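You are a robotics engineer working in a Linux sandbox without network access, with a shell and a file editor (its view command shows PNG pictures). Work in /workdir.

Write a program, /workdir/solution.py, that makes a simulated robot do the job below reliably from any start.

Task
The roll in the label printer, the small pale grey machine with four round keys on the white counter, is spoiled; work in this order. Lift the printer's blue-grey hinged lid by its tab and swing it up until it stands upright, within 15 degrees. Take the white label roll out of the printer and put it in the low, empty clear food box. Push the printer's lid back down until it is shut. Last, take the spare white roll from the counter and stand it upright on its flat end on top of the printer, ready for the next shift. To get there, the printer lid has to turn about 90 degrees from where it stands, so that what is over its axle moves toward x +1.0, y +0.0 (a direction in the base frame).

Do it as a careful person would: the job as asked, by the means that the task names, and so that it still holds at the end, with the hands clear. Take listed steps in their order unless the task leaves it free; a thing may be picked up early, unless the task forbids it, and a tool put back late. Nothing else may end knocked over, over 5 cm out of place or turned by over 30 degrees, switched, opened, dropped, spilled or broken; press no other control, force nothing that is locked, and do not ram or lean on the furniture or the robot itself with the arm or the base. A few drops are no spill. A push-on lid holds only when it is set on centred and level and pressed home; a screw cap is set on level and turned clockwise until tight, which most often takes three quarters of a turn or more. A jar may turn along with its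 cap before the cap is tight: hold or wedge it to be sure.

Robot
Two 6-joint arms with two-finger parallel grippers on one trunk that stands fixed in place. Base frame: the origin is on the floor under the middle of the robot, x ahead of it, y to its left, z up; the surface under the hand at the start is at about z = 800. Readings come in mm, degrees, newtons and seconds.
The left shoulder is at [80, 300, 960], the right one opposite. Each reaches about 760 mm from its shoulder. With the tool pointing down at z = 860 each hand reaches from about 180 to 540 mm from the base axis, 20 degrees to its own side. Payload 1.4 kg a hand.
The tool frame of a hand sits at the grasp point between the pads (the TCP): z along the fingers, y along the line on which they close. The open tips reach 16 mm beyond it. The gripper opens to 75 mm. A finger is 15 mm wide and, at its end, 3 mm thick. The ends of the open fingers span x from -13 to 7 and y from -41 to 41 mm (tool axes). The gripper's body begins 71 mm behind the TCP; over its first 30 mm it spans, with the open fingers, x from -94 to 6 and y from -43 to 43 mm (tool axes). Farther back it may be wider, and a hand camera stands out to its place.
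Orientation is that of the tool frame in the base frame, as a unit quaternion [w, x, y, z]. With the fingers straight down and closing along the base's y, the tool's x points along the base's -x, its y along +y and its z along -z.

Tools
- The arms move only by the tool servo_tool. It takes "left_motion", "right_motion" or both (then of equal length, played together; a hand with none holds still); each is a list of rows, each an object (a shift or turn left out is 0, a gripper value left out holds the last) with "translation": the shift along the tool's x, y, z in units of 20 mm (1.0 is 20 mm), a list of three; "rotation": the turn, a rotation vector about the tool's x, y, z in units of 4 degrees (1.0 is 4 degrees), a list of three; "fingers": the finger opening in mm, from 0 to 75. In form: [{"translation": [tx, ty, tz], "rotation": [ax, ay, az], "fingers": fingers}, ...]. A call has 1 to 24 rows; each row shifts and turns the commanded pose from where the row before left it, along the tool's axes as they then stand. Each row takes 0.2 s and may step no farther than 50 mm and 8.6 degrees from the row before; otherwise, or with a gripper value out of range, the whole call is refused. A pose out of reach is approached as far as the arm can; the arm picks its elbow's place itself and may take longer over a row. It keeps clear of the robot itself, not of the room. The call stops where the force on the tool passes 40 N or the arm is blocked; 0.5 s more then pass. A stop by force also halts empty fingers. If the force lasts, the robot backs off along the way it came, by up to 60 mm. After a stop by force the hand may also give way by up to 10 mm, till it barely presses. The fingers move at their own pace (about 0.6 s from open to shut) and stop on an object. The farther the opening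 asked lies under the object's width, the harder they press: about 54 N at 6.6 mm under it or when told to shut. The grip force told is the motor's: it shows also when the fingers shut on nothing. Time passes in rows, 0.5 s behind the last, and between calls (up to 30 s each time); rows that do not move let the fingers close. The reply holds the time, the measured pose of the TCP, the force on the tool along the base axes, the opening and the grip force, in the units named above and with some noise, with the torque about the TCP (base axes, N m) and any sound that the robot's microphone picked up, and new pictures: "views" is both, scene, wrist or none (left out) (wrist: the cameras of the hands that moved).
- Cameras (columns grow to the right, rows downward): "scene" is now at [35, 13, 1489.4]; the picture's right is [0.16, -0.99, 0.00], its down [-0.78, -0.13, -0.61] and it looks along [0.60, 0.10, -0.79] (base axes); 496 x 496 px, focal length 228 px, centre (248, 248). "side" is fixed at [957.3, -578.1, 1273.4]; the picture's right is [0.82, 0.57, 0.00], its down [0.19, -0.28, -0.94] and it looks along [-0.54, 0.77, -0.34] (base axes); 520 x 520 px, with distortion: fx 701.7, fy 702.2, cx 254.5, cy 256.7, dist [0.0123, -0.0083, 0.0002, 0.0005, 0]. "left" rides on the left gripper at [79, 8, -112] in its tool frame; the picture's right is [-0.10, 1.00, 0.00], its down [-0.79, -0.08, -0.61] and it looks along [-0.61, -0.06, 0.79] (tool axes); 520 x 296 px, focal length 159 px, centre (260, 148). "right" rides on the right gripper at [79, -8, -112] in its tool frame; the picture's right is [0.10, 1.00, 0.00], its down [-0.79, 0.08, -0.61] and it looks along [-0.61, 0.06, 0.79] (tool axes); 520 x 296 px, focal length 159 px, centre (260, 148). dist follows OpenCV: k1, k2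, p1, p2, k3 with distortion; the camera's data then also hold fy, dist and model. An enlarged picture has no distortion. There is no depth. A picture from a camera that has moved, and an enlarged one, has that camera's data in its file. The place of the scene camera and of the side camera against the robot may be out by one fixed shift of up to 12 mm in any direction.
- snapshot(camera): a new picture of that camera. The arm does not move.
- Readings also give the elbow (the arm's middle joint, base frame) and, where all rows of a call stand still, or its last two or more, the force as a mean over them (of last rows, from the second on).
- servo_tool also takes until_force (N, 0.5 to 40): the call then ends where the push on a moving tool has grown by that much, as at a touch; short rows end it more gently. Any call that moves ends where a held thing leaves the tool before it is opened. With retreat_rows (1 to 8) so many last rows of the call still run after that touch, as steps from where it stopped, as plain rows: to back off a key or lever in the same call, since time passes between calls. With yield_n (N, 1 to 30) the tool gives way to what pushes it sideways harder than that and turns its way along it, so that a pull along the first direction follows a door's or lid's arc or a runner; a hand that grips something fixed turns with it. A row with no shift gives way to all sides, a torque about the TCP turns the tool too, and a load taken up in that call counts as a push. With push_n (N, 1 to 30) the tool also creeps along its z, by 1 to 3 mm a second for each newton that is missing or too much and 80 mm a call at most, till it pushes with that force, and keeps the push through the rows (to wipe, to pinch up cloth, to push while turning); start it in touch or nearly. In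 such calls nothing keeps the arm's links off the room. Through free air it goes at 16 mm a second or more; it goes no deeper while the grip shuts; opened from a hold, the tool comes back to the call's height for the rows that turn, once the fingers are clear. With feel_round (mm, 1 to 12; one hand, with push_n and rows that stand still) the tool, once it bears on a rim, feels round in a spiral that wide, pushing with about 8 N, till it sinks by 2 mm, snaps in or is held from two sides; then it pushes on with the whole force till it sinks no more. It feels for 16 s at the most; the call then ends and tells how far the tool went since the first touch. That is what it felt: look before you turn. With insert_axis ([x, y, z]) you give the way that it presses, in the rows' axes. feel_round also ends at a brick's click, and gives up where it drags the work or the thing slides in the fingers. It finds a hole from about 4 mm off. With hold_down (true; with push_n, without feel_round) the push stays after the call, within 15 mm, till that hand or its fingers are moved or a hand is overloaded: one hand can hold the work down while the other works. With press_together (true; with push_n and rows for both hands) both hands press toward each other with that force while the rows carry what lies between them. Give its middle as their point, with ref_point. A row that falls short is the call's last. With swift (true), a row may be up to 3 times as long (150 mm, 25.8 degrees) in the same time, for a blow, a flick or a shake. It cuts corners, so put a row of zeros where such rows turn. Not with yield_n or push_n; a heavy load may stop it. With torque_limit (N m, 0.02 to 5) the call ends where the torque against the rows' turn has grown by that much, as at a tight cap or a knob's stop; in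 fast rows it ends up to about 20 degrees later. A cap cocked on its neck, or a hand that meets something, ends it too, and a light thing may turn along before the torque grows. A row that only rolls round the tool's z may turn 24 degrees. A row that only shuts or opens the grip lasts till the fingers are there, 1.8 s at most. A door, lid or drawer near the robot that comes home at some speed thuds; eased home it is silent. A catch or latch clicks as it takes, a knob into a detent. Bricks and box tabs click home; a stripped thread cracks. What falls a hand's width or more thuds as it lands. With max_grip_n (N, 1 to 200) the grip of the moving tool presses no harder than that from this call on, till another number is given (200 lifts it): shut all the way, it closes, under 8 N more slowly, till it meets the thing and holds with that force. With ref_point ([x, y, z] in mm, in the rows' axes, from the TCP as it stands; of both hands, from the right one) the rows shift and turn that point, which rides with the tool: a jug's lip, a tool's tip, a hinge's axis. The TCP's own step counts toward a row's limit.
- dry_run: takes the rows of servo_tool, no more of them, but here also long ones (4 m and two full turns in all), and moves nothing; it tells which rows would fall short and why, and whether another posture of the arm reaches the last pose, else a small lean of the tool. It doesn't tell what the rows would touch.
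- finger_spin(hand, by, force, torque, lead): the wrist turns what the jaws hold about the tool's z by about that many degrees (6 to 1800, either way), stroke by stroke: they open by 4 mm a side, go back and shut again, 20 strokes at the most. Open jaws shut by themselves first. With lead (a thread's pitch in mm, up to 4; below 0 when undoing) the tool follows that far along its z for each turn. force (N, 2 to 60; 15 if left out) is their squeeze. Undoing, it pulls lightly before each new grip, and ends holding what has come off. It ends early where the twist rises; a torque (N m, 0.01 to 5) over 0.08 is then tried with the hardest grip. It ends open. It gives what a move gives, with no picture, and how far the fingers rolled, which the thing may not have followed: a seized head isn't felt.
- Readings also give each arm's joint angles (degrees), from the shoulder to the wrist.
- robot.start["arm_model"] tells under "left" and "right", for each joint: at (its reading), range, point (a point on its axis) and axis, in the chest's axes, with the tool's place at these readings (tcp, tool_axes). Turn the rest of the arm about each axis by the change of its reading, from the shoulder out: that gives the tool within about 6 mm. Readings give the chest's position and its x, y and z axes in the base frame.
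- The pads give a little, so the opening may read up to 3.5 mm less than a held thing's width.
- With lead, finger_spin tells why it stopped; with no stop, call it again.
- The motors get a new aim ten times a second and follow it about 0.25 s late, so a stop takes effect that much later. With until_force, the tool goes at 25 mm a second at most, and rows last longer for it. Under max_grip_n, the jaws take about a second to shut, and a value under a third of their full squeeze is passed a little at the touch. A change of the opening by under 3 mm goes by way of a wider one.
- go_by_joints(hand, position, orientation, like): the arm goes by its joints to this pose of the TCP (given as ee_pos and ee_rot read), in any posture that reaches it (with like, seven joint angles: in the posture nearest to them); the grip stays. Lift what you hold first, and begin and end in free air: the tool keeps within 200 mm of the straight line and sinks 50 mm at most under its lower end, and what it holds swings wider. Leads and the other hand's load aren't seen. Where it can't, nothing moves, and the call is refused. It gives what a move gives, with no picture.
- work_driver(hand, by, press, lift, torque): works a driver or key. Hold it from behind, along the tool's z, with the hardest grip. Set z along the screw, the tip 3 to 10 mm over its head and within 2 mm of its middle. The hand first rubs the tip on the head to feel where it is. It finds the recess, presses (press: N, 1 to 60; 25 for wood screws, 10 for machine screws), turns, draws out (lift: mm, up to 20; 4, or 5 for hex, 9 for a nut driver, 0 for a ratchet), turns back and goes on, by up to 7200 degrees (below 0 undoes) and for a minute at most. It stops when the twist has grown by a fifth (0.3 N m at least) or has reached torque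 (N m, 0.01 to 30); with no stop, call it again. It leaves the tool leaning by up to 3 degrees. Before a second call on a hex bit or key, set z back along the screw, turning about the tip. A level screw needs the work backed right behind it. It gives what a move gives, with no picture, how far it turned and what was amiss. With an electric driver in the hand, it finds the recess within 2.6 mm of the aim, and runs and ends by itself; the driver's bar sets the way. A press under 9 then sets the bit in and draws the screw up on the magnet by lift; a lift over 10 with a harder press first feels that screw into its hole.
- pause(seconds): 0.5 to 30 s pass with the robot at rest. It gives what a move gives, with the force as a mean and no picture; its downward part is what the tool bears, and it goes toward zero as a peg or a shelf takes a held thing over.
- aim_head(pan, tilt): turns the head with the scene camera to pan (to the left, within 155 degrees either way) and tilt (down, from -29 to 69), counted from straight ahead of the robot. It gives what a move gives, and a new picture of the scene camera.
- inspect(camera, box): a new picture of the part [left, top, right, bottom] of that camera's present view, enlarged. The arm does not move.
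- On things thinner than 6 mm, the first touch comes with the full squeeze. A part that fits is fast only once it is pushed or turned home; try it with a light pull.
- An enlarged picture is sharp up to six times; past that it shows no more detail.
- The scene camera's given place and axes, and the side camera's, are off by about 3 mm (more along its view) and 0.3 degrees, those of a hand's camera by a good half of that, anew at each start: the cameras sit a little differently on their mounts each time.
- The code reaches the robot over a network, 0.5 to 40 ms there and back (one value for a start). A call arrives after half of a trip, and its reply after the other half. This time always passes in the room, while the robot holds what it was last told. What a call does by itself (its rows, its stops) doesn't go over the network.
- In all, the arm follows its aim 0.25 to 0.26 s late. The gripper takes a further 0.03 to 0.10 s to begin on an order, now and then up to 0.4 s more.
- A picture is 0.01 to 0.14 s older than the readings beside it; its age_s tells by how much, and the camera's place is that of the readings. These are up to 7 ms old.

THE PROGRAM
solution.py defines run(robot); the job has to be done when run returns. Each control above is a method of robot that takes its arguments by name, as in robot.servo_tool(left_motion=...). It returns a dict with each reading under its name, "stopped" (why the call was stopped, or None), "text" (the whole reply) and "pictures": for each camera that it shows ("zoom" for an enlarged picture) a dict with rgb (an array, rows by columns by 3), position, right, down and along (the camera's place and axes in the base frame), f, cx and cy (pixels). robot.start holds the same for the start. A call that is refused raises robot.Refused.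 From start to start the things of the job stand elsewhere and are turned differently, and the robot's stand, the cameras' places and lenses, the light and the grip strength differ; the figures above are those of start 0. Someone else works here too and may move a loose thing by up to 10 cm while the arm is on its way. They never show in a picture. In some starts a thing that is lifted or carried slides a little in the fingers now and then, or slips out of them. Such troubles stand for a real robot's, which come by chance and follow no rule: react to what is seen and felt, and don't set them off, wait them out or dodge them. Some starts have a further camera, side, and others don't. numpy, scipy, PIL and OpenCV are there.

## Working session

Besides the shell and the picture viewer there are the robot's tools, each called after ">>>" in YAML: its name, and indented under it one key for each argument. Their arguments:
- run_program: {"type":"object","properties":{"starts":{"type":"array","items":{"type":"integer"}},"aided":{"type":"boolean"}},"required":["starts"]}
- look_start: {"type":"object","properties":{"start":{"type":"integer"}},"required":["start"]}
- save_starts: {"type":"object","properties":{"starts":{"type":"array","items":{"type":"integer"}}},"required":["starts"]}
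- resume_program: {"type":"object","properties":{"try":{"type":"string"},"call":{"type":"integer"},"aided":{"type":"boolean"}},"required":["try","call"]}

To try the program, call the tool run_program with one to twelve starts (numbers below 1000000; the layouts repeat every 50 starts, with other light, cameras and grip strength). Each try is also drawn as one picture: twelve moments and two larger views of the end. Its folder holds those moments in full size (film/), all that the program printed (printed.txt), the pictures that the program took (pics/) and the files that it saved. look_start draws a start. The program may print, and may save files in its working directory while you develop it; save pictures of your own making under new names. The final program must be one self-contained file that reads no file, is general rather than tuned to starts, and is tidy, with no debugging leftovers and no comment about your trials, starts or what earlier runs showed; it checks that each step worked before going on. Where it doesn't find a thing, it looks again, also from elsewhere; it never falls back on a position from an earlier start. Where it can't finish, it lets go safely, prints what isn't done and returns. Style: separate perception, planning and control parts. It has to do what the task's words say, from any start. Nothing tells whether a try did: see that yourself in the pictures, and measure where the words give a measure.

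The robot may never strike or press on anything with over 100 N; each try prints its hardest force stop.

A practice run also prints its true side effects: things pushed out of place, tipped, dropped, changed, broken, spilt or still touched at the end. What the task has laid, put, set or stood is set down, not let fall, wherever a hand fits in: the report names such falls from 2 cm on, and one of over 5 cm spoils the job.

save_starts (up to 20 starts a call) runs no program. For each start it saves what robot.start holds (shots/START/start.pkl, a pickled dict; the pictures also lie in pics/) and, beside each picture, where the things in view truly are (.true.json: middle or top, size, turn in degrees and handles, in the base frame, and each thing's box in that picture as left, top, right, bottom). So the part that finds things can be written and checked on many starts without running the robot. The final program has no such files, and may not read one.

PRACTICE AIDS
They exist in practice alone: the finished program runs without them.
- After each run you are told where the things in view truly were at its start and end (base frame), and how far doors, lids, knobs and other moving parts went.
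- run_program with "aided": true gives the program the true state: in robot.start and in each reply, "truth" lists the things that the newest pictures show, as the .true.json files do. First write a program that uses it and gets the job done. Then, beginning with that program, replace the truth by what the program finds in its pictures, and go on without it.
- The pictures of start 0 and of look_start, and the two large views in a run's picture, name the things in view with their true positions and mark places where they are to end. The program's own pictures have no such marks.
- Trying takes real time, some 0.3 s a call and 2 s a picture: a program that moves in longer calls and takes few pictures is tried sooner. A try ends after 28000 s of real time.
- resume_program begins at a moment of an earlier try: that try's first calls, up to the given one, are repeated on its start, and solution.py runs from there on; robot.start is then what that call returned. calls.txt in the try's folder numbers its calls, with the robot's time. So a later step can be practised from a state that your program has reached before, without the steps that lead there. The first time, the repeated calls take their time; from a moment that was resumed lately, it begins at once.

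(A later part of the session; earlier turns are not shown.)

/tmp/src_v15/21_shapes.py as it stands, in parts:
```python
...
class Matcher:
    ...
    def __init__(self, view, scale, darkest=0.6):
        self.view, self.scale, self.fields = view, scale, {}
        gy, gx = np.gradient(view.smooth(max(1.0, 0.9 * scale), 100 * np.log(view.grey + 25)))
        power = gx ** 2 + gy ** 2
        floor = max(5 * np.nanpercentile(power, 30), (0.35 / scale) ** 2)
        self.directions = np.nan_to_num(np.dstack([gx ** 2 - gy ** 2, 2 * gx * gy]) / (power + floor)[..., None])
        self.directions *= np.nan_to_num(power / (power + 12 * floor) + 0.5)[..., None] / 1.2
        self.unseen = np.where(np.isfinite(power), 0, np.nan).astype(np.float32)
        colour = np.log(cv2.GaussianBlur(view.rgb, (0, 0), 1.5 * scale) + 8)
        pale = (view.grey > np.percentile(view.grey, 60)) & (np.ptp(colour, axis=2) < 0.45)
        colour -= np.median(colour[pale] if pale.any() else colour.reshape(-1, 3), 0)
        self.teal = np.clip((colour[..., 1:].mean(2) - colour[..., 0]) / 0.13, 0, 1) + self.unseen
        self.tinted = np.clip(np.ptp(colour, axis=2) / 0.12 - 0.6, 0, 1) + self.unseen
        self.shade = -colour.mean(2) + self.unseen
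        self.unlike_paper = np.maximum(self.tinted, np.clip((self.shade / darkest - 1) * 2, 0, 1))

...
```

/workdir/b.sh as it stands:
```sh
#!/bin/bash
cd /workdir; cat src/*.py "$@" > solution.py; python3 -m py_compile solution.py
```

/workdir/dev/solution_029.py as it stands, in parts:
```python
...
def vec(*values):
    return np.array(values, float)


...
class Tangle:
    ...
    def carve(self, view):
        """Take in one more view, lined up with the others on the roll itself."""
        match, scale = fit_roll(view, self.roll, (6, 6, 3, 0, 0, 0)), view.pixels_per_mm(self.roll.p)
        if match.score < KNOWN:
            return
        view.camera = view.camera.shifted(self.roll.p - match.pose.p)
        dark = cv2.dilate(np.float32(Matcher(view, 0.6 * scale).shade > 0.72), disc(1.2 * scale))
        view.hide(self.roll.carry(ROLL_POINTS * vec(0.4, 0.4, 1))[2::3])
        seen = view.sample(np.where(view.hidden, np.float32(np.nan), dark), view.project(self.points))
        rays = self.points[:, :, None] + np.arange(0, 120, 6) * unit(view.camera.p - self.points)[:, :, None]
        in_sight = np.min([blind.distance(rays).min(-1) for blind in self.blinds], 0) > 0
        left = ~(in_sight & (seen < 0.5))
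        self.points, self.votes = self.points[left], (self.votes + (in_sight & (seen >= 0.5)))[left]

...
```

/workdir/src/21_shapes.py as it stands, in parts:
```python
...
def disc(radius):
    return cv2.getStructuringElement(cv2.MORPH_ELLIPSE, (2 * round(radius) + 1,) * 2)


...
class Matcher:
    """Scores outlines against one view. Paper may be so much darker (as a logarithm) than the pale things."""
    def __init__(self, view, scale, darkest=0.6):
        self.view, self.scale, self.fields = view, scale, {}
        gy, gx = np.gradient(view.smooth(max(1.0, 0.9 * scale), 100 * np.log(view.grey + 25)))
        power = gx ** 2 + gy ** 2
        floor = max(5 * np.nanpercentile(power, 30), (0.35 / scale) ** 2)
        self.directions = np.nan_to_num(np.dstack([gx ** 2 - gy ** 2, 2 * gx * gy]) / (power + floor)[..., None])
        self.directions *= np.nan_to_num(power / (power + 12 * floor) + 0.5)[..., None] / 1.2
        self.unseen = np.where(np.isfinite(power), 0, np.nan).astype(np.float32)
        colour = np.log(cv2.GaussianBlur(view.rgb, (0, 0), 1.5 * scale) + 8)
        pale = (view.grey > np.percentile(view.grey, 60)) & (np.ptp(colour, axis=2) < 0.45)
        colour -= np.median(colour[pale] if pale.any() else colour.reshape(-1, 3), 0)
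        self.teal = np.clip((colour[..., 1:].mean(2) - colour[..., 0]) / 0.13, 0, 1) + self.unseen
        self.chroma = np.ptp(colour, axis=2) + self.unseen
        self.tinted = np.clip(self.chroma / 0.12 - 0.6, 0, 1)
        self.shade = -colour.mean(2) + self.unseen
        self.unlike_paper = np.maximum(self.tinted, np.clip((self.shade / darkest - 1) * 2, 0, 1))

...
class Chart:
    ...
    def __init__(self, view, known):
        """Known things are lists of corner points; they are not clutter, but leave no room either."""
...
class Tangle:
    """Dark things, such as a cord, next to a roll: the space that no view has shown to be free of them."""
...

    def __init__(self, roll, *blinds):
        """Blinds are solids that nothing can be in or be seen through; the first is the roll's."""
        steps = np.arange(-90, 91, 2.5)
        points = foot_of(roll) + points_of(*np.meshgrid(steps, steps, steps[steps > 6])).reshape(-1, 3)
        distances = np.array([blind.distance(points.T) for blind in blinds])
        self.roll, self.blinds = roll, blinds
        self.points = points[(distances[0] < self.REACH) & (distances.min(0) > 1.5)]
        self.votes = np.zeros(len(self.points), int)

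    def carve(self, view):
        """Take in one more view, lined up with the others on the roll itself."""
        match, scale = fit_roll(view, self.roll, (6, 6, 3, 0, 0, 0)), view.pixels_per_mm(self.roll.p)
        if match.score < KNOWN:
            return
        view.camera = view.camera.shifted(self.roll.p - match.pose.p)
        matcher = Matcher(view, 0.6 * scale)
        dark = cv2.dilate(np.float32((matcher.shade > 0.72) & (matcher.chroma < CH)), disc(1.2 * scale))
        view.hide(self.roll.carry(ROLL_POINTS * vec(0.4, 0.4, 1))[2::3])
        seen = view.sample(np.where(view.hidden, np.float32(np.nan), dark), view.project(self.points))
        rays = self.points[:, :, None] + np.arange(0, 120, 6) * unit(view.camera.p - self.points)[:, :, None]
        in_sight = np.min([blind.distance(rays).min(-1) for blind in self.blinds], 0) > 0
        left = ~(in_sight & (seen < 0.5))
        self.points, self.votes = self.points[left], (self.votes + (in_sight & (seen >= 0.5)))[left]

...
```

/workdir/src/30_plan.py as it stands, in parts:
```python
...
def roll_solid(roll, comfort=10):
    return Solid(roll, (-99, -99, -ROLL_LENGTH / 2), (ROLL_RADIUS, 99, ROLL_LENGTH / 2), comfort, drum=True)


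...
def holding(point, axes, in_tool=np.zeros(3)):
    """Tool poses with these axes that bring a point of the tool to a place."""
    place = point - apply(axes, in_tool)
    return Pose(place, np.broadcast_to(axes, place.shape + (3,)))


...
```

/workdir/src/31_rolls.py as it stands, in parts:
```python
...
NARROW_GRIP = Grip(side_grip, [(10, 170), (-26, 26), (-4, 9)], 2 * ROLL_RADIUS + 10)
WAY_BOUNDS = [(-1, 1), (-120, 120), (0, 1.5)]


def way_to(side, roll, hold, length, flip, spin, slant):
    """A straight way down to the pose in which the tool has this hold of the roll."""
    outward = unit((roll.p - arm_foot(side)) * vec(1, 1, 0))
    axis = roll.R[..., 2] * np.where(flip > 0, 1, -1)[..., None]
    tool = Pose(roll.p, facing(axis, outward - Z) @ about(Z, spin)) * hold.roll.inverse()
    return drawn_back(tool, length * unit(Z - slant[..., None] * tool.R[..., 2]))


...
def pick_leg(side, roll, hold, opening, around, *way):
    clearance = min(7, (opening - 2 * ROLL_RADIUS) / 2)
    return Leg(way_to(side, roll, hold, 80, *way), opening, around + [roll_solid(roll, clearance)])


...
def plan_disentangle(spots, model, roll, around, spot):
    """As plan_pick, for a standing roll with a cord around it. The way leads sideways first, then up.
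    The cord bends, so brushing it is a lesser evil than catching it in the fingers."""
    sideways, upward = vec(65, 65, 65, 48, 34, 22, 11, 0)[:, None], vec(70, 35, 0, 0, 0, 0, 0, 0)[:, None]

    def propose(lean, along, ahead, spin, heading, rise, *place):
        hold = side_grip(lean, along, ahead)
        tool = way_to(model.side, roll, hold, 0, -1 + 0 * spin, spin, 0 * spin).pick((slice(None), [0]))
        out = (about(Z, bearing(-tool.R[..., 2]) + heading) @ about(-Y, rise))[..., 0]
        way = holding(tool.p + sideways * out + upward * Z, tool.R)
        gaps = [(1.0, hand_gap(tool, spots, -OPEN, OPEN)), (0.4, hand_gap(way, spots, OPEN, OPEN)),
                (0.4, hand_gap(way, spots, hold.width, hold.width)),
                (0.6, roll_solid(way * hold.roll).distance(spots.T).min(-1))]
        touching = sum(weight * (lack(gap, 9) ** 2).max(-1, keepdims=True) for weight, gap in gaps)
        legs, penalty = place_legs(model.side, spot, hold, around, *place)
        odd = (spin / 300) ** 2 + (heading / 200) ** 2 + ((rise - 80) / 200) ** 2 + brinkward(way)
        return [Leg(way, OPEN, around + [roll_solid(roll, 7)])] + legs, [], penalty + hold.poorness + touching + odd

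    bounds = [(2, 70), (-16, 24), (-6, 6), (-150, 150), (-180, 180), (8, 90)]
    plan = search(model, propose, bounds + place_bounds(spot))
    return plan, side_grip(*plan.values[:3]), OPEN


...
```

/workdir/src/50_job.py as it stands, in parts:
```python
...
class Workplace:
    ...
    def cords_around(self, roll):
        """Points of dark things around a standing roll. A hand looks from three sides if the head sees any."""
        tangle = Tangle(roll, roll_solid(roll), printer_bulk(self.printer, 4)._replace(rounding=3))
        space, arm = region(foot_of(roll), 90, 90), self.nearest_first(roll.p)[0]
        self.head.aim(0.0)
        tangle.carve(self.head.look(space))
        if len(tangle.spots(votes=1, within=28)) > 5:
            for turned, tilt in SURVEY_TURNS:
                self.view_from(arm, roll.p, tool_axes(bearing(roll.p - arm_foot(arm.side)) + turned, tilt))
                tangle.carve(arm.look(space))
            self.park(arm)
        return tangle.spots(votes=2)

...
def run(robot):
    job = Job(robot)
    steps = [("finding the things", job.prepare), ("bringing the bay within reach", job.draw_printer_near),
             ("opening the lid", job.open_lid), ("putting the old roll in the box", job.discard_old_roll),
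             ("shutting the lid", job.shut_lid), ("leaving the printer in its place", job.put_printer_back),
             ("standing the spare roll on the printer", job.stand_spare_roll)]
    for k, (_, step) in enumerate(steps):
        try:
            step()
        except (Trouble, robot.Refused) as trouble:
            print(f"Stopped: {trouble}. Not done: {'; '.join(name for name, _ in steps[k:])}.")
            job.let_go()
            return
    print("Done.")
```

View /workdir/view/a.png

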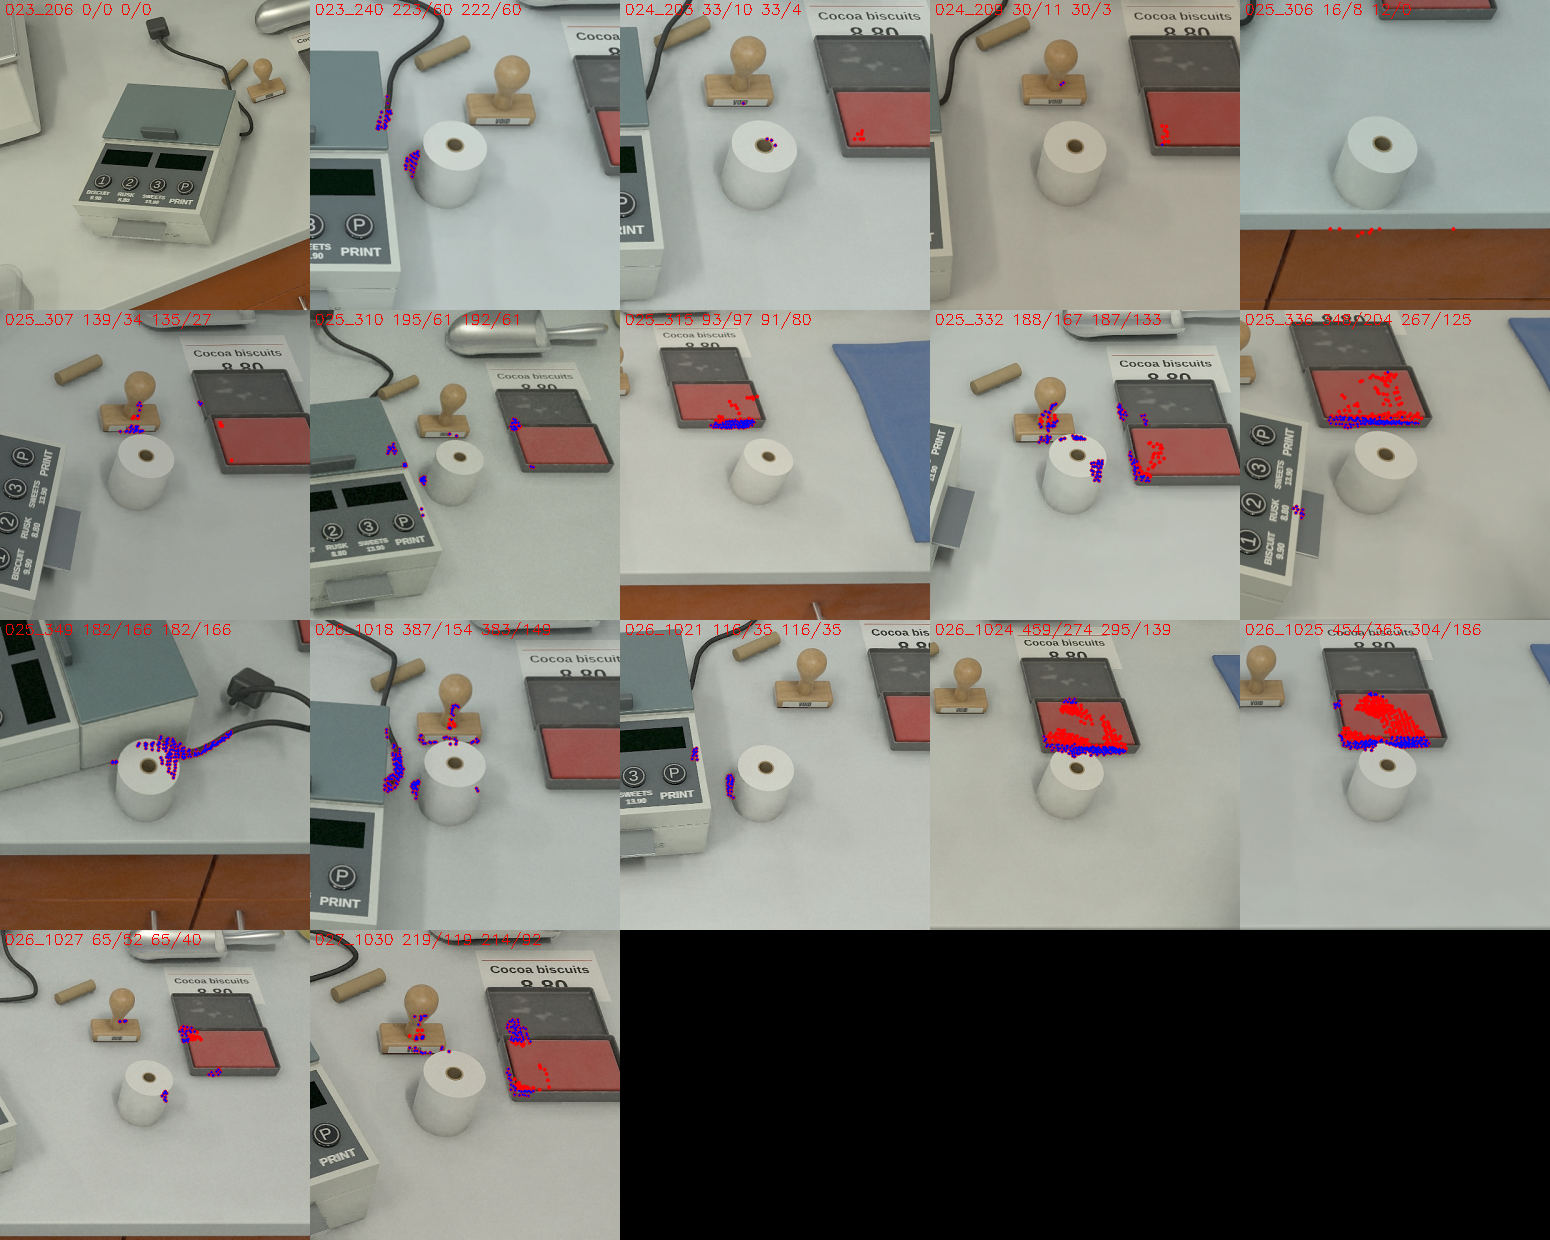

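View /workdir/view/b.png

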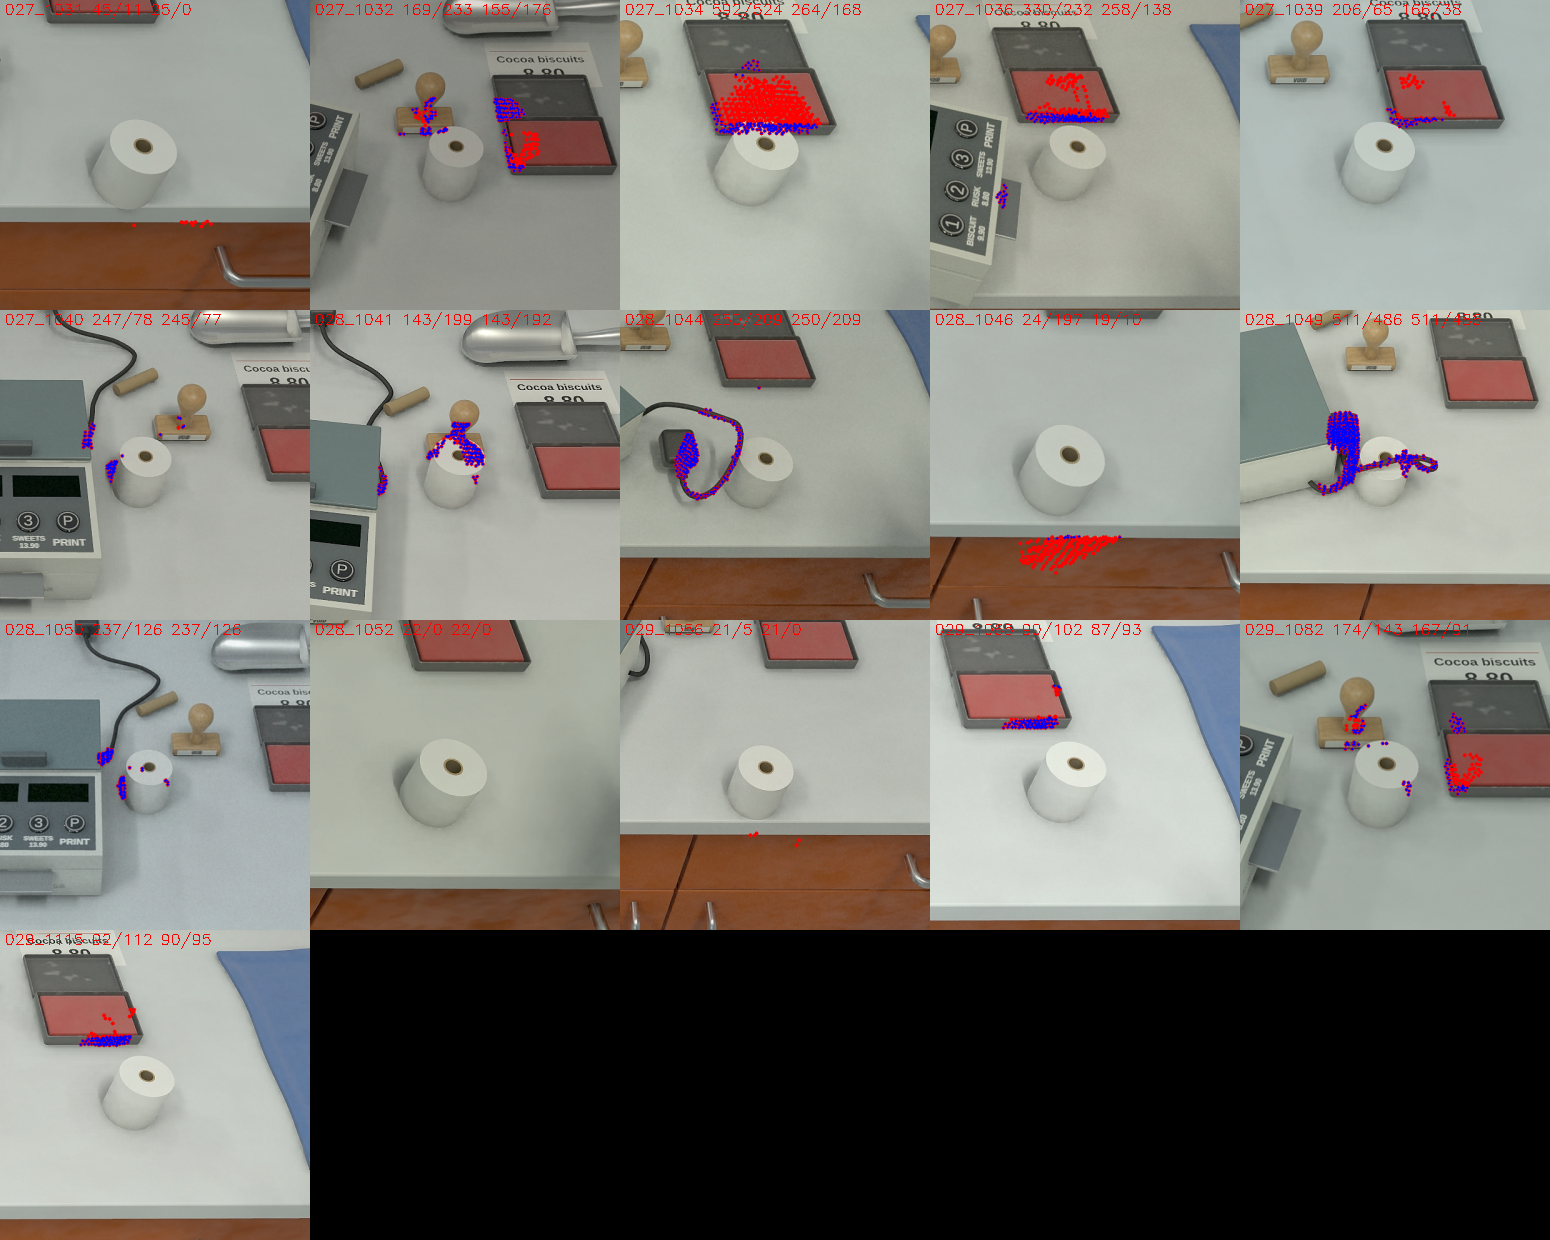

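```bash
cd /workdir; python3 - <<'EOF'
p='src/21_shapes.py'; s=open(p).read()
s=s.replace("""        self.chroma = np.ptp(colour, axis=2) + self.unseen
        self.tinted = np.clip(self.chroma / 0.12 - 0.6, 0, 1)
""","""        self.tinted = np.clip(np.ptp(colour, axis=2) / 0.12 - 0.6, 0, 1) + self.unseen
""")
s=s.replace("""        matcher = Matcher(view, 0.6 * scale)
        dark = cv2.dilate(np.float32((matcher.shade > 0.72) & (matcher.chroma < CH)), disc(1.2 * scale))
""","""        dark = cv2.dilate(np.float32(Matcher(view, 0.6 * scale).shade > 0.72), disc(1.2 * scale))
""")
s=s.replace("""    def __init__(self, roll, *blinds):
        \"\"\"Blinds are solids that nothing can be in or be seen through; the first is the roll's.\"\"\"
""","""    def __init__(self, roll, chart, *blinds):
        \"\"\"Blinds are solids that nothing can be in or be seen through; the first is the roll's.\"\"\"
""")
s=s.replace("(distances[0] < self.REACH) & (distances.min(0) > 1.5)]","(distances[0] < self.REACH) & (distances.min(0) > 1.5) & (points[:, 0] > chart.edge)]")
open(p,'w').write(s)
p='src/50_job.py'; s=open(p).read()
s=s.replace("Tangle(roll, roll_solid(roll),","Tangle(roll, self.chart, roll_solid(roll),")
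open(p,'w').write(s)
p='src/31_rolls.py'; s=open(p).read()
s=s.replace("""vec(70, 35, 0, 0, 0, 0, 0, 0)[:, None]""","""vec(1, 0.5, 0, 0, 0, 0, 0, 0)[:, None]""")
s=s.replace("""        way = holding(tool.p + sideways * out + upward * Z, tool.R)""","""        way = holding(tool.p + sideways * out + upward * (PICK_HEIGHT - sideways[0] * out[..., 2:]) * Z, tool.R)""")
s=s.replace("way_to(side, roll, hold, 80, *way)","way_to(side, roll, hold, PICK_HEIGHT, *way)")
s=s.replace("WAY_BOUNDS = [(-1, 1), (-120, 120), (0, 1.5)]\n","WAY_BOUNDS = [(-1, 1), (-120, 120), (0, 1.5)]\nPICK_HEIGHT = 80.0\n")
open(p,'w').write(s)
EOF
awk 'length>120' src/*.py; diff <(cat src/*.py) dev/solution_029.py; cat src/30_plan.py
```

```text
413c413
<         padded = np.concatenate([flat, np.zeros((2048 - len(flat) % 2048, 2), np.float32)]).reshape(-1, 2048, 2)
---
>         padded = np.concatenate([flat, np.zeros((-len(flat) % 2048, 2), np.float32)]).reshape(-1, 2048, 2)
869c869
<     def __init__(self, roll, chart, *blinds):
---
>     def __init__(self, roll, *blinds):
875c875
<         self.points = points[(distances[0] < self.REACH) & (distances.min(0) > 1.5) & (points[:, 0] > chart.edge)]
---
>         self.points = points[(distances[0] < self.REACH) & (distances.min(0) > 1.5)]
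1236d1235
< PICK_HEIGHT = 80.0
1253c1252
<     return Leg(way_to(side, roll, hold, PICK_HEIGHT, *way), opening, around + [roll_solid(roll, clearance)])
---
>     return Leg(way_to(side, roll, hold, 80, *way), opening, around + [roll_solid(roll, clearance)])
1299c1298
<     sideways, upward = vec(65, 65, 65, 48, 34, 22, 11, 0)[:, None], vec(1, 0.5, 0, 0, 0, 0, 0, 0)[:, None]
---
>     sideways, upward = vec(65, 65, 65, 48, 34, 22, 11, 0)[:, None], vec(70, 35, 0, 0, 0, 0, 0, 0)[:, None]
1305c1304
<         way = holding(tool.p + sideways * out + upward * (PICK_HEIGHT - sideways[0] * out[..., 2:]) * Z, tool.R)
---
>         way = holding(tool.p + sideways * out + upward * Z, tool.R)
1758c1757
<         tangle = Tangle(roll, self.chart, roll_solid(roll), printer_bulk(self.printer, 4)._replace(rounding=3))
---
>         tangle = Tangle(roll, roll_solid(roll), printer_bulk(self.printer, 4)._replace(rounding=3))
# ======================================================================================
# Planning
# ======================================================================================

# ---- What is in the way ----

class Solid(namedtuple("Solid", "frame low high comfort rounding drum", defaults=(0.0, False))):
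    """A block, or a drum about z, and the distance that the hand likes to keep from it."""

    def distance(self, points):
        """Signed distances of points, given as rows of x, y and z."""
        back = np.swapaxes(self.frame.R, -1, -2).astype(np.float32)
        x, y, z = np.moveaxis(back @ (points - self.frame.p[..., None].astype(np.float32)), -2, 0)
        local = (np.sqrt(x * x + y * y), 0.0, z) if self.drum else (x, y, z)
        a, b, c = (np.maximum(float(lo) - v, v - float(hi)) for v, lo, hi in zip(local, self.low, self.high))
        outside = np.sqrt(np.maximum(a, 0) ** 2 + np.maximum(b, 0) ** 2 + np.maximum(c, 0) ** 2)
        return outside + np.minimum(np.maximum(np.maximum(a, b), c), 0) - self.rounding


class Clutter(namedtuple("Clutter", "chart comfort")):
    """Unknown things on the counter. They may be flat, so they deter the hand but never bar it."""

    def distance(self, points):
        x, y, z = np.moveaxis(points, -2, 0)
        gap = np.maximum(self.chart.to_clutter(x, y), z - COUNTER - CLUTTER_HEIGHT)
        return np.maximum(gap, 0) + 0.45 * self.comfort


ROOM = [Solid(WORLD, (-1000, -2000, 0), (2000, 2000, COUNTER), 10),
        Solid(WORLD, (-200, -420, 0), (150, 420, 950), 30),         # the robot's shoulders
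        Solid(WORLD, (-200, -80, 0), (120, 80, 1700), 30)]          # and its neck


def printer_solids(printer):
    """The keys, the front block with its outlet, and the bay's walls and shelves, which the fingertips may graze."""
    back, side, foot = HINGE[0], HALF_WIDTH, COUNTER - PANEL_HEIGHT - 30
    blocks = [((KEY_X - 11, -68, -20), (KEY_X + 11, 68, KEY_TOP), 12),
              ((FRONT, -side, foot), (BAY_FRONT, side, 0), 6),
              ((OUTLET_FRONT, -45, foot), (FRONT, 45, -25), 8),
              ((BAY_BACK, -side, foot), (back, side, 0), 6),
              ((BAY_START, BAY_SIDE, foot), (back, side, 0), 6),
              ((BAY_START, -side, foot), (back, -BAY_SIDE, 0), 6),
              ((BAY_START, SHELF_EDGE, foot), (back, side, SHELF_TOP - 2), 3),
              ((BAY_START, -side, foot), (back, -SHELF_EDGE, SHELF_TOP - 2), 3),
              ((BAY_START, -side, foot), (back, side, BAY_FLOOR), 3)]
    return [Solid(printer, *block) for block in blocks]


def printer_bulk(printer, top):
    return Solid(printer, (FRONT, -HALF_WIDTH, -100), (HINGE[0], HALF_WIDTH, top), 0)


def lid_solids(printer, angle, comfort=10):
    """The lid's plate and its tab."""
    lid = lid_frame(printer, angle)
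    return [Solid(lid, (-LID_LENGTH, -HALF_WIDTH, LID_UNDER), (0, HALF_WIDTH, LID_TOP), comfort),
            Solid(lid, (TAB_X - TAB_HALF_THICK, -TAB_HALF_WIDTH, 0),
                  (TAB_X + TAB_HALF_THICK, TAB_HALF_WIDTH, TAB_TOP), comfort)]


def box_solids(box, comfort=7):
    """The four leaning walls."""
    walls = []
    for heading in (0, 90, 180, 270):
        across, along = (0, 1) if heading % 180 == 0 else (1, 0)
        lean = math.degrees(math.atan2(BOX_MOUTH[across] - BOX_FOOT[across], BOX_MOUTH[2]))
        frame = box * standing(0, 0, 0, heading) * Pose(BOX_FOOT[across] * X, about(Y, lean))
        walls.append(Solid(frame, (0, -BOX_RIM[along], -20), (5, BOX_RIM[along], BOX_RIM[2] + 1), comfort))
    return walls


def roll_solid(roll, comfort=10):
    return Solid(roll, (-99, -99, -ROLL_LENGTH / 2), (ROLL_RADIUS, 99, ROLL_LENGTH / 2), comfort, drum=True)


def arm_solids(model, tool):
    """The other arm, with its tool at a pose."""
    joints = skeleton(model.side, model.joints(tool)[0])[0] + model.errors[6:9]
    solids = [Solid(tool, (-96, -55, -90), (7, 55, -50), 25), Solid(tool, (-60, -42, -50), (7, 42, -10), 25),
              Solid(tool, (-44, 0, -190), (-44, 0, -90), 25, 32), Solid(tool, (0, 0, -128), (87, 0, -128), 25, 20)]
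    for start, end in zip(joints[1:], joints[2:]):
        link = Pose(start, Rotation.align_vectors(end - start, Z)[0].as_matrix())
        solids.append(Solid(link, (0, 0, 0), (0, 0, np.linalg.norm(end - start)), 30, 50))
    return solids


# ---- The shape of the hand and of what it holds ----

def finger_points():
    """Points on the finger at the +y side when shut: the edges of both faces, and the inner face."""
    corners = np.array(FINGER_OUTLINE[-2:] + FINGER_OUTLINE[:-4], float)
    points = [(x, 0, z) for z in range(-50, 10, 10) for x in range(-4, z - 10, -14)]
    for gap, share in ((6, 0), (11, 1)):
        for a, b in zip(corners, corners[1:]):
            steps = np.linspace(0, 1, math.ceil(np.linalg.norm(b - a) / gap), endpoint=False)
            points += [(x, share * thick, z) for x, z, thick in a + steps[:, None] * (b - a)]
    return np.array(points)


FINGER_POINTS = finger_points()
HAND_BALLS = np.array(
    [(x, y, -78, 16) for x in (-84, -58, -32, -6) for y in (-32, -11, 11, 32)]
    + [(-44, 0, z, 32) for z in (-105, -135, -165)] + [(x, 0, -131, 10) for x in (5, 30, 55)]
    + [(87, y, -123, 17) for y in (-8, 8)], float)
ROLL_POINTS = np.array([(ROLL_RADIUS * math.cos(a), ROLL_RADIUS * math.sin(a), z * ROLL_LENGTH / 2)
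                        for a in np.radians(np.arange(0, 360, 22.5)) for z in (-1, 0, 1)])

# A stretch of motion: tool poses (samples by steps), the fingers' opening, what to keep clear of,
# and the frame of a held roll in the tool.
Leg = namedtuple("Leg", "poses opening solids held", defaults=(None,))
Plan = namedtuple("Plan", "side values legs strain cost")


def lack(room, comfort):
    """0 where there is comfortable room, 1 where there is none, and more beyond that."""
    return np.maximum(0, 1 - room / comfort)


def reach_strain(model, leg):
    return lack(model.freedom(leg.poses), 8)


def contact_strain(model, leg):
    poses = leg.poses
    if not leg.solids:
        return np.zeros(poses.p.shape[:-1])
    fingers = FINGER_POINTS + np.reshape(leg.opening, (-1, 1, 1, 1)) / 2 * Y
    elbow, wrist, hand = np.moveaxis(skeleton(model.side, model.joints(poses)[0])[0][..., 1:, :], -2, 0)
    links = np.stack([hand, wrist, 0.75 * wrist + 0.25 * elbow, 0.5 * (wrist + elbow)], -2) + model.errors[6:9]
    parts = [(poses.carry(fingers), 0), (poses.carry(fingers * vec(1, -1, 1)), 0),
             (poses.carry(HAND_BALLS[:, :3]), HAND_BALLS[:, 3]), (links, vec(55, 45, 40, 40))]
    if leg.held is not None:
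        parts.append(((poses * leg.held).carry(ROLL_POINTS), 0))
    points = np.swapaxes(np.concatenate([p for p, _ in parts], -2), -1, -2).astype(np.float32, order="C")
    radii = np.concatenate([np.broadcast_to(r, p.shape[-2]) for p, r in parts]).astype(np.float32)
    return np.max([lack((solid.distance(points) - radii).min(-1), solid.comfort) for solid in leg.solids], 0)


def search(model, propose, bounds, guess=None):
    """The values within bounds for which the proposed motion strains least.

    propose(*values) takes columns of samples and returns legs, further strains and a penalty.
    A plan can be carried out if its strain is under 1.
    """
    random, (low, high) = np.random.default_rng(0), np.array(bounds, float).T
    everything = (reach_strain, contact_strain)

    def rate(samples, checks):
        legs, strains, penalty = propose(*samples.T[..., None])
        strains = list(strains) + [check(model, leg) for leg in legs for check in checks]
        worst = np.array([s.max(-1) for s in strains])
        cost = (worst ** 2 + 5 * np.maximum(worst - 0.85, 0)).sum(0) + 0.5 * sum((s ** 2).mean(-1) for s in strains)
        return cost + penalty[:, 0], worst.max(0), legs

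    def fittest(samples, count, checks):
        costs = np.concatenate([rate(part, checks)[0] for part in np.array_split(samples, len(samples) // 300 + 1)])
        return samples[np.argsort(costs)[:count]]

    best = np.array([low if guess is None else guess], float)
    if guess is None or rate(best, everything)[0][0] > 0.1:
        reachable = fittest(random.uniform(low, high, (1000 * len(low), len(low))), 70 * len(low), (reach_strain,))
        best = fittest(np.concatenate([best, reachable]), 40, everything)
        for keep in np.geomspace(30, 5, len(low) + 2).astype(int):
            first, second, third = best[random.integers(len(best), size=(3, 150))]
            noise = random.normal(size=first.shape) * (high - low) * 0.15 ** random.uniform(1, 2.6, (150, 1))
            children = np.clip(first + random.uniform(0, 0.7, (150, 1)) * (second - third) + noise, low, high)
            best = fittest(np.concatenate([best, children]), keep, everything)
    cost, strain, legs = rate(best[:1], everything)
    return Plan(model.side, best[0], [unstack(leg.poses.pick(0)) for leg in legs], strain[0], cost[0])


def cheapest(plans):
    return min(plans, key=lambda plan: plan.cost)


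def holding(point, axes, in_tool=np.zeros(3)):
    """Tool poses with these axes that bring a point of the tool to a place."""
    place = point - apply(axes, in_tool)
    return Pose(place, np.broadcast_to(axes, place.shape + (3,)))


def drawn_back(pose, shift, shares=(1.0, 0.6, 0.3, 0.12, 0.0)):
    """A straight line that ends at the pose."""
    return holding(pose.p + shift * np.array(shares)[:, None], pose.R)


# ---- Getting about ----

def parking_pose(side):
    """Beside the counter's working area, out of the scene camera's way."""
    return Pose(vec(240, 450 * SIDES[side], 1010), tool_axes(40.0 * SIDES[side], 10.0))


def waiting_pose(side, chart):
    """Out of the scene camera's way too, but over the counter, for a hand that holds something."""
    return Pose(vec(chart.edge + 80, 410 * SIDES[side], 950), tool_axes(18.0 * SIDES[side], 32.0))


def plan_transit(model, start, goal, opening, around, held=None):
    """A path by the joints, bowed as much as it takes. The second leg has the poses in between."""
    first, last = model.joints(stack([start, goal]))[0]
    shares = np.linspace(0, 1, 6 + int(max(abs(last - first).max() / 7, start.gap(goal)[0] / 30)))[1:-1]
    wary = [solid._replace(comfort=max(solid.comfort, 22)) for solid in around]

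    def propose(bulge, *detour):
        hump = np.sin(math.pi * shares) ** bulge
        path = model.pose(first + (last - first) * shares[:, None] + hump[..., None] * np.stack(detour, -1))
        sagged = path.shifted(-min(25, start.gap(goal)[0] / 8) * hump[..., None] * Z)
        return [Leg(sagged, opening, wary, held), Leg(path, opening, [])], [], sum((d / 110) ** 2 for d in detour)

    return search(model, propose, [(0.5, 1.5), (-20, 20), (-40, 15)] + [(-35, 35)] * 4, guess=(1, 0, 0, 0, 0, 0, 0))


def plan_look(model, target, axes, around):
    """A pose with nearly these axes from which the hand camera looks down on a target."""
    wary = [solid._replace(comfort=45) for solid in around]

    def propose(x, y, z, *twist):
        pose = holding(target, turn(np.stack(twist, -1)) @ axes, points_of(x, y, z))
        steepness = unit(pose.at(HAND_CAMERA) - target)[..., 2]
        penalty = ((x - 10) / 70) ** 2 + (y / 60) ** 2 + ((z - 115) / 120) ** 2 + sum((t / 90) ** 2 for t in twist)
        return [Leg(pose, OPEN, wary)], [lack(steepness - 0.3, 0.4)], penalty

    return search(model, propose, [(-20, 45), (-50, 50), (70, 220)] + [(-50, 50)] * 3)


# ---- The lid ----

TAB_PINCH, TAB_IN_TOOL = vec(TAB_X - 1, 0, 15), vec(2, 0, 7.5)
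PRESS_GAP = 5.0


def plan_lift(model, printer, around):
    """Pinch the tab by its ends and let it pivot between the pads. Legs: approach, swing."""
    shares = np.linspace(0, 1, 9)

    def propose(first_tilt, middle_tilt, last_tilt, angle):
        angles = angle * shares
        tilts = (1 - shares) ** 2 * first_tilt + 2 * shares * (1 - shares) * middle_tilt + shares ** 2 * last_tilt
        swing = holding(lid_frame(printer, angles).at(TAB_PINCH), printer.R @ tool_axes(0.0, tilts), TAB_IN_TOOL)
        first = swing.pick((slice(None), [0]))
        approach = drawn_back(first, -45 * first.R[..., 2], (1.0, 0.5, 0.2))
        fixed = around + printer_solids(printer)
        legs = [Leg(approach, OPEN, fixed + lid_solids(printer, 0.0, 5)),
                Leg(swing, 2 * TAB_HALF_WIDTH, fixed + lid_solids(printer, angles, 1.5)[:1])]
        return legs, [], (UPRIGHT - angle) / 40 + ((first_tilt - 30) / 80) ** 2 + ((last_tilt - first_tilt) / 120) ** 2

    return search(model, propose, [(5, 58), (5, 70), (5, 80), (30, UPRIGHT)])


def droop(in_lid, opening):
    """How many degrees the lid sinks until it lies on the lower finger."""
    finger = FINGER_POINTS + opening[..., None, None] / 2 * Y
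    x, y, z = np.moveaxis(in_lid.carry(np.concatenate([finger, finger * vec(1, -1, 1)], -2)), -1, 0)
    under = (z < 0) & (x > -LID_LENGTH) & (abs(y) < HALF_WIDTH)
    return np.where(under, np.degrees(np.arctan2(LID_UNDER - z, -x)), 30).min(-1)


def plan_cage(model, printer, start, goal, around, at_start=()):
    """Take the lid's edge loosely between the fingers and swing it toward an angle.
    Legs: approach, swing, and the retreat in reverse. The first value is the fingers' opening."""
    shares, toward = np.linspace(0, 1, 7), -SIDES[model.side]

    def propose(opening, angle, radius, across, offset, *axes):
        angles = start + (angle - start) * shares
        lid = lid_frame(printer, angles)
        R = tool_axes(*(a + (b - a) * shares for a, b in zip(axes[:3], axes[3:])))
        swing = holding(lid.at(points_of(-radius, across, offset)), R)
        in_lid = lid.inverse() * swing
        tips = [in_lid.at(points_of(0, sign * opening / 2, 11)) for sign in (1, -1)]
        inset = np.minimum(*(np.minimum(HALF_WIDTH - abs(t[..., 1]), LID_LENGTH + t[..., 0]) for t in tips))
        heights = [tip[..., 2] for tip in tips]
        straddle = np.minimum(np.maximum(*heights), -np.minimum(*heights))
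        outward = -apply(lid.R, unit(in_lid.R[..., 2] * vec(1, 1, 0)))
        ways = [drawn_back(swing.pick((slice(None), [k])), 55 * outward[:, [k]], (1.0, 0.6, 0.3, 0.0)) for k in (0, -1)]
        fixed = around + printer_solids(printer)
        legs = [Leg(ways[0], opening, fixed + lid_solids(printer, start, 9) + list(at_start)),
                Leg(swing, opening, fixed + lid_solids(printer, angles, 5)),
                Leg(ways[1], opening, fixed + lid_solids(printer, angle, 5))]
        miss = angle - droop(in_lid.pick((slice(None), [-1])), opening) - goal
        penalty = abs(miss) / (10 if goal > start else 30) + (opening / 90) ** 2 + (1 - radius / LID_LENGTH) ** 2
        return legs, [lack(inset - 4, 9), lack(straddle, 4)], penalty

    axes = [sorted((-25 * toward, 100 * toward)), (5, 100), (-115, 115)]
    return search(model, propose, [(24, 50), (goal, min(goal + 40, 104)), (55, 104), (-80, 80), (-12, 10)] + 2 * axes)


def plan_press(model, printer, around):
    """The shut fingertips come down on the lid beside its tab. The leg ends just above it."""
    def propose(x, y, heading, tilt):
        point = lid_frame(printer, 0.0).at(points_of(x, y, LID_TOP + PRESS_GAP))
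        pose = holding(point, tool_axes(heading, tilt), vec(6.5, 0, 14))
        solids = around + printer_solids(printer) + lid_solids(printer, 0.0, 12)[1:]
        penalty = ((x + 96) / 40) ** 2 + ((abs(y) - 52) / 50) ** 2 + ((tilt - 25) / 90) ** 2
        return [Leg(drawn_back(pose, 50 * Z), 0.0, solids)], [], penalty

    return search(model, propose, [(-100, -70), (-72, 72), (-90, 90), (10, 62)])
```

```bash
cd /workdir; sed -i 's/except (Trouble, robot.Refused) as trouble:/except Exception as trouble:/' src/50_job.py; ./b.sh; awk 'length>120' solution.py; tail -18 solution.py
```

```text
        self.find_again("spare")
        self.achieve(carry, stands_on_lid, tries=8)


def run(robot):
    job = Job(robot)
    steps = [("finding the things", job.prepare), ("bringing the bay within reach", job.draw_printer_near),
             ("opening the lid", job.open_lid), ("putting the old roll in the box", job.discard_old_roll),
             ("shutting the lid", job.shut_lid), ("leaving the printer in its place", job.put_printer_back),
             ("standing the spare roll on the printer", job.stand_spare_roll)]
    for k, (_, step) in enumerate(steps):
        try:
            step()
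        except Exception as trouble:
            print(f"Stopped: {trouble}. Not done: {'; '.join(name for name, _ in steps[k:])}.")
            job.let_go()
            return
    print("Done.")
```

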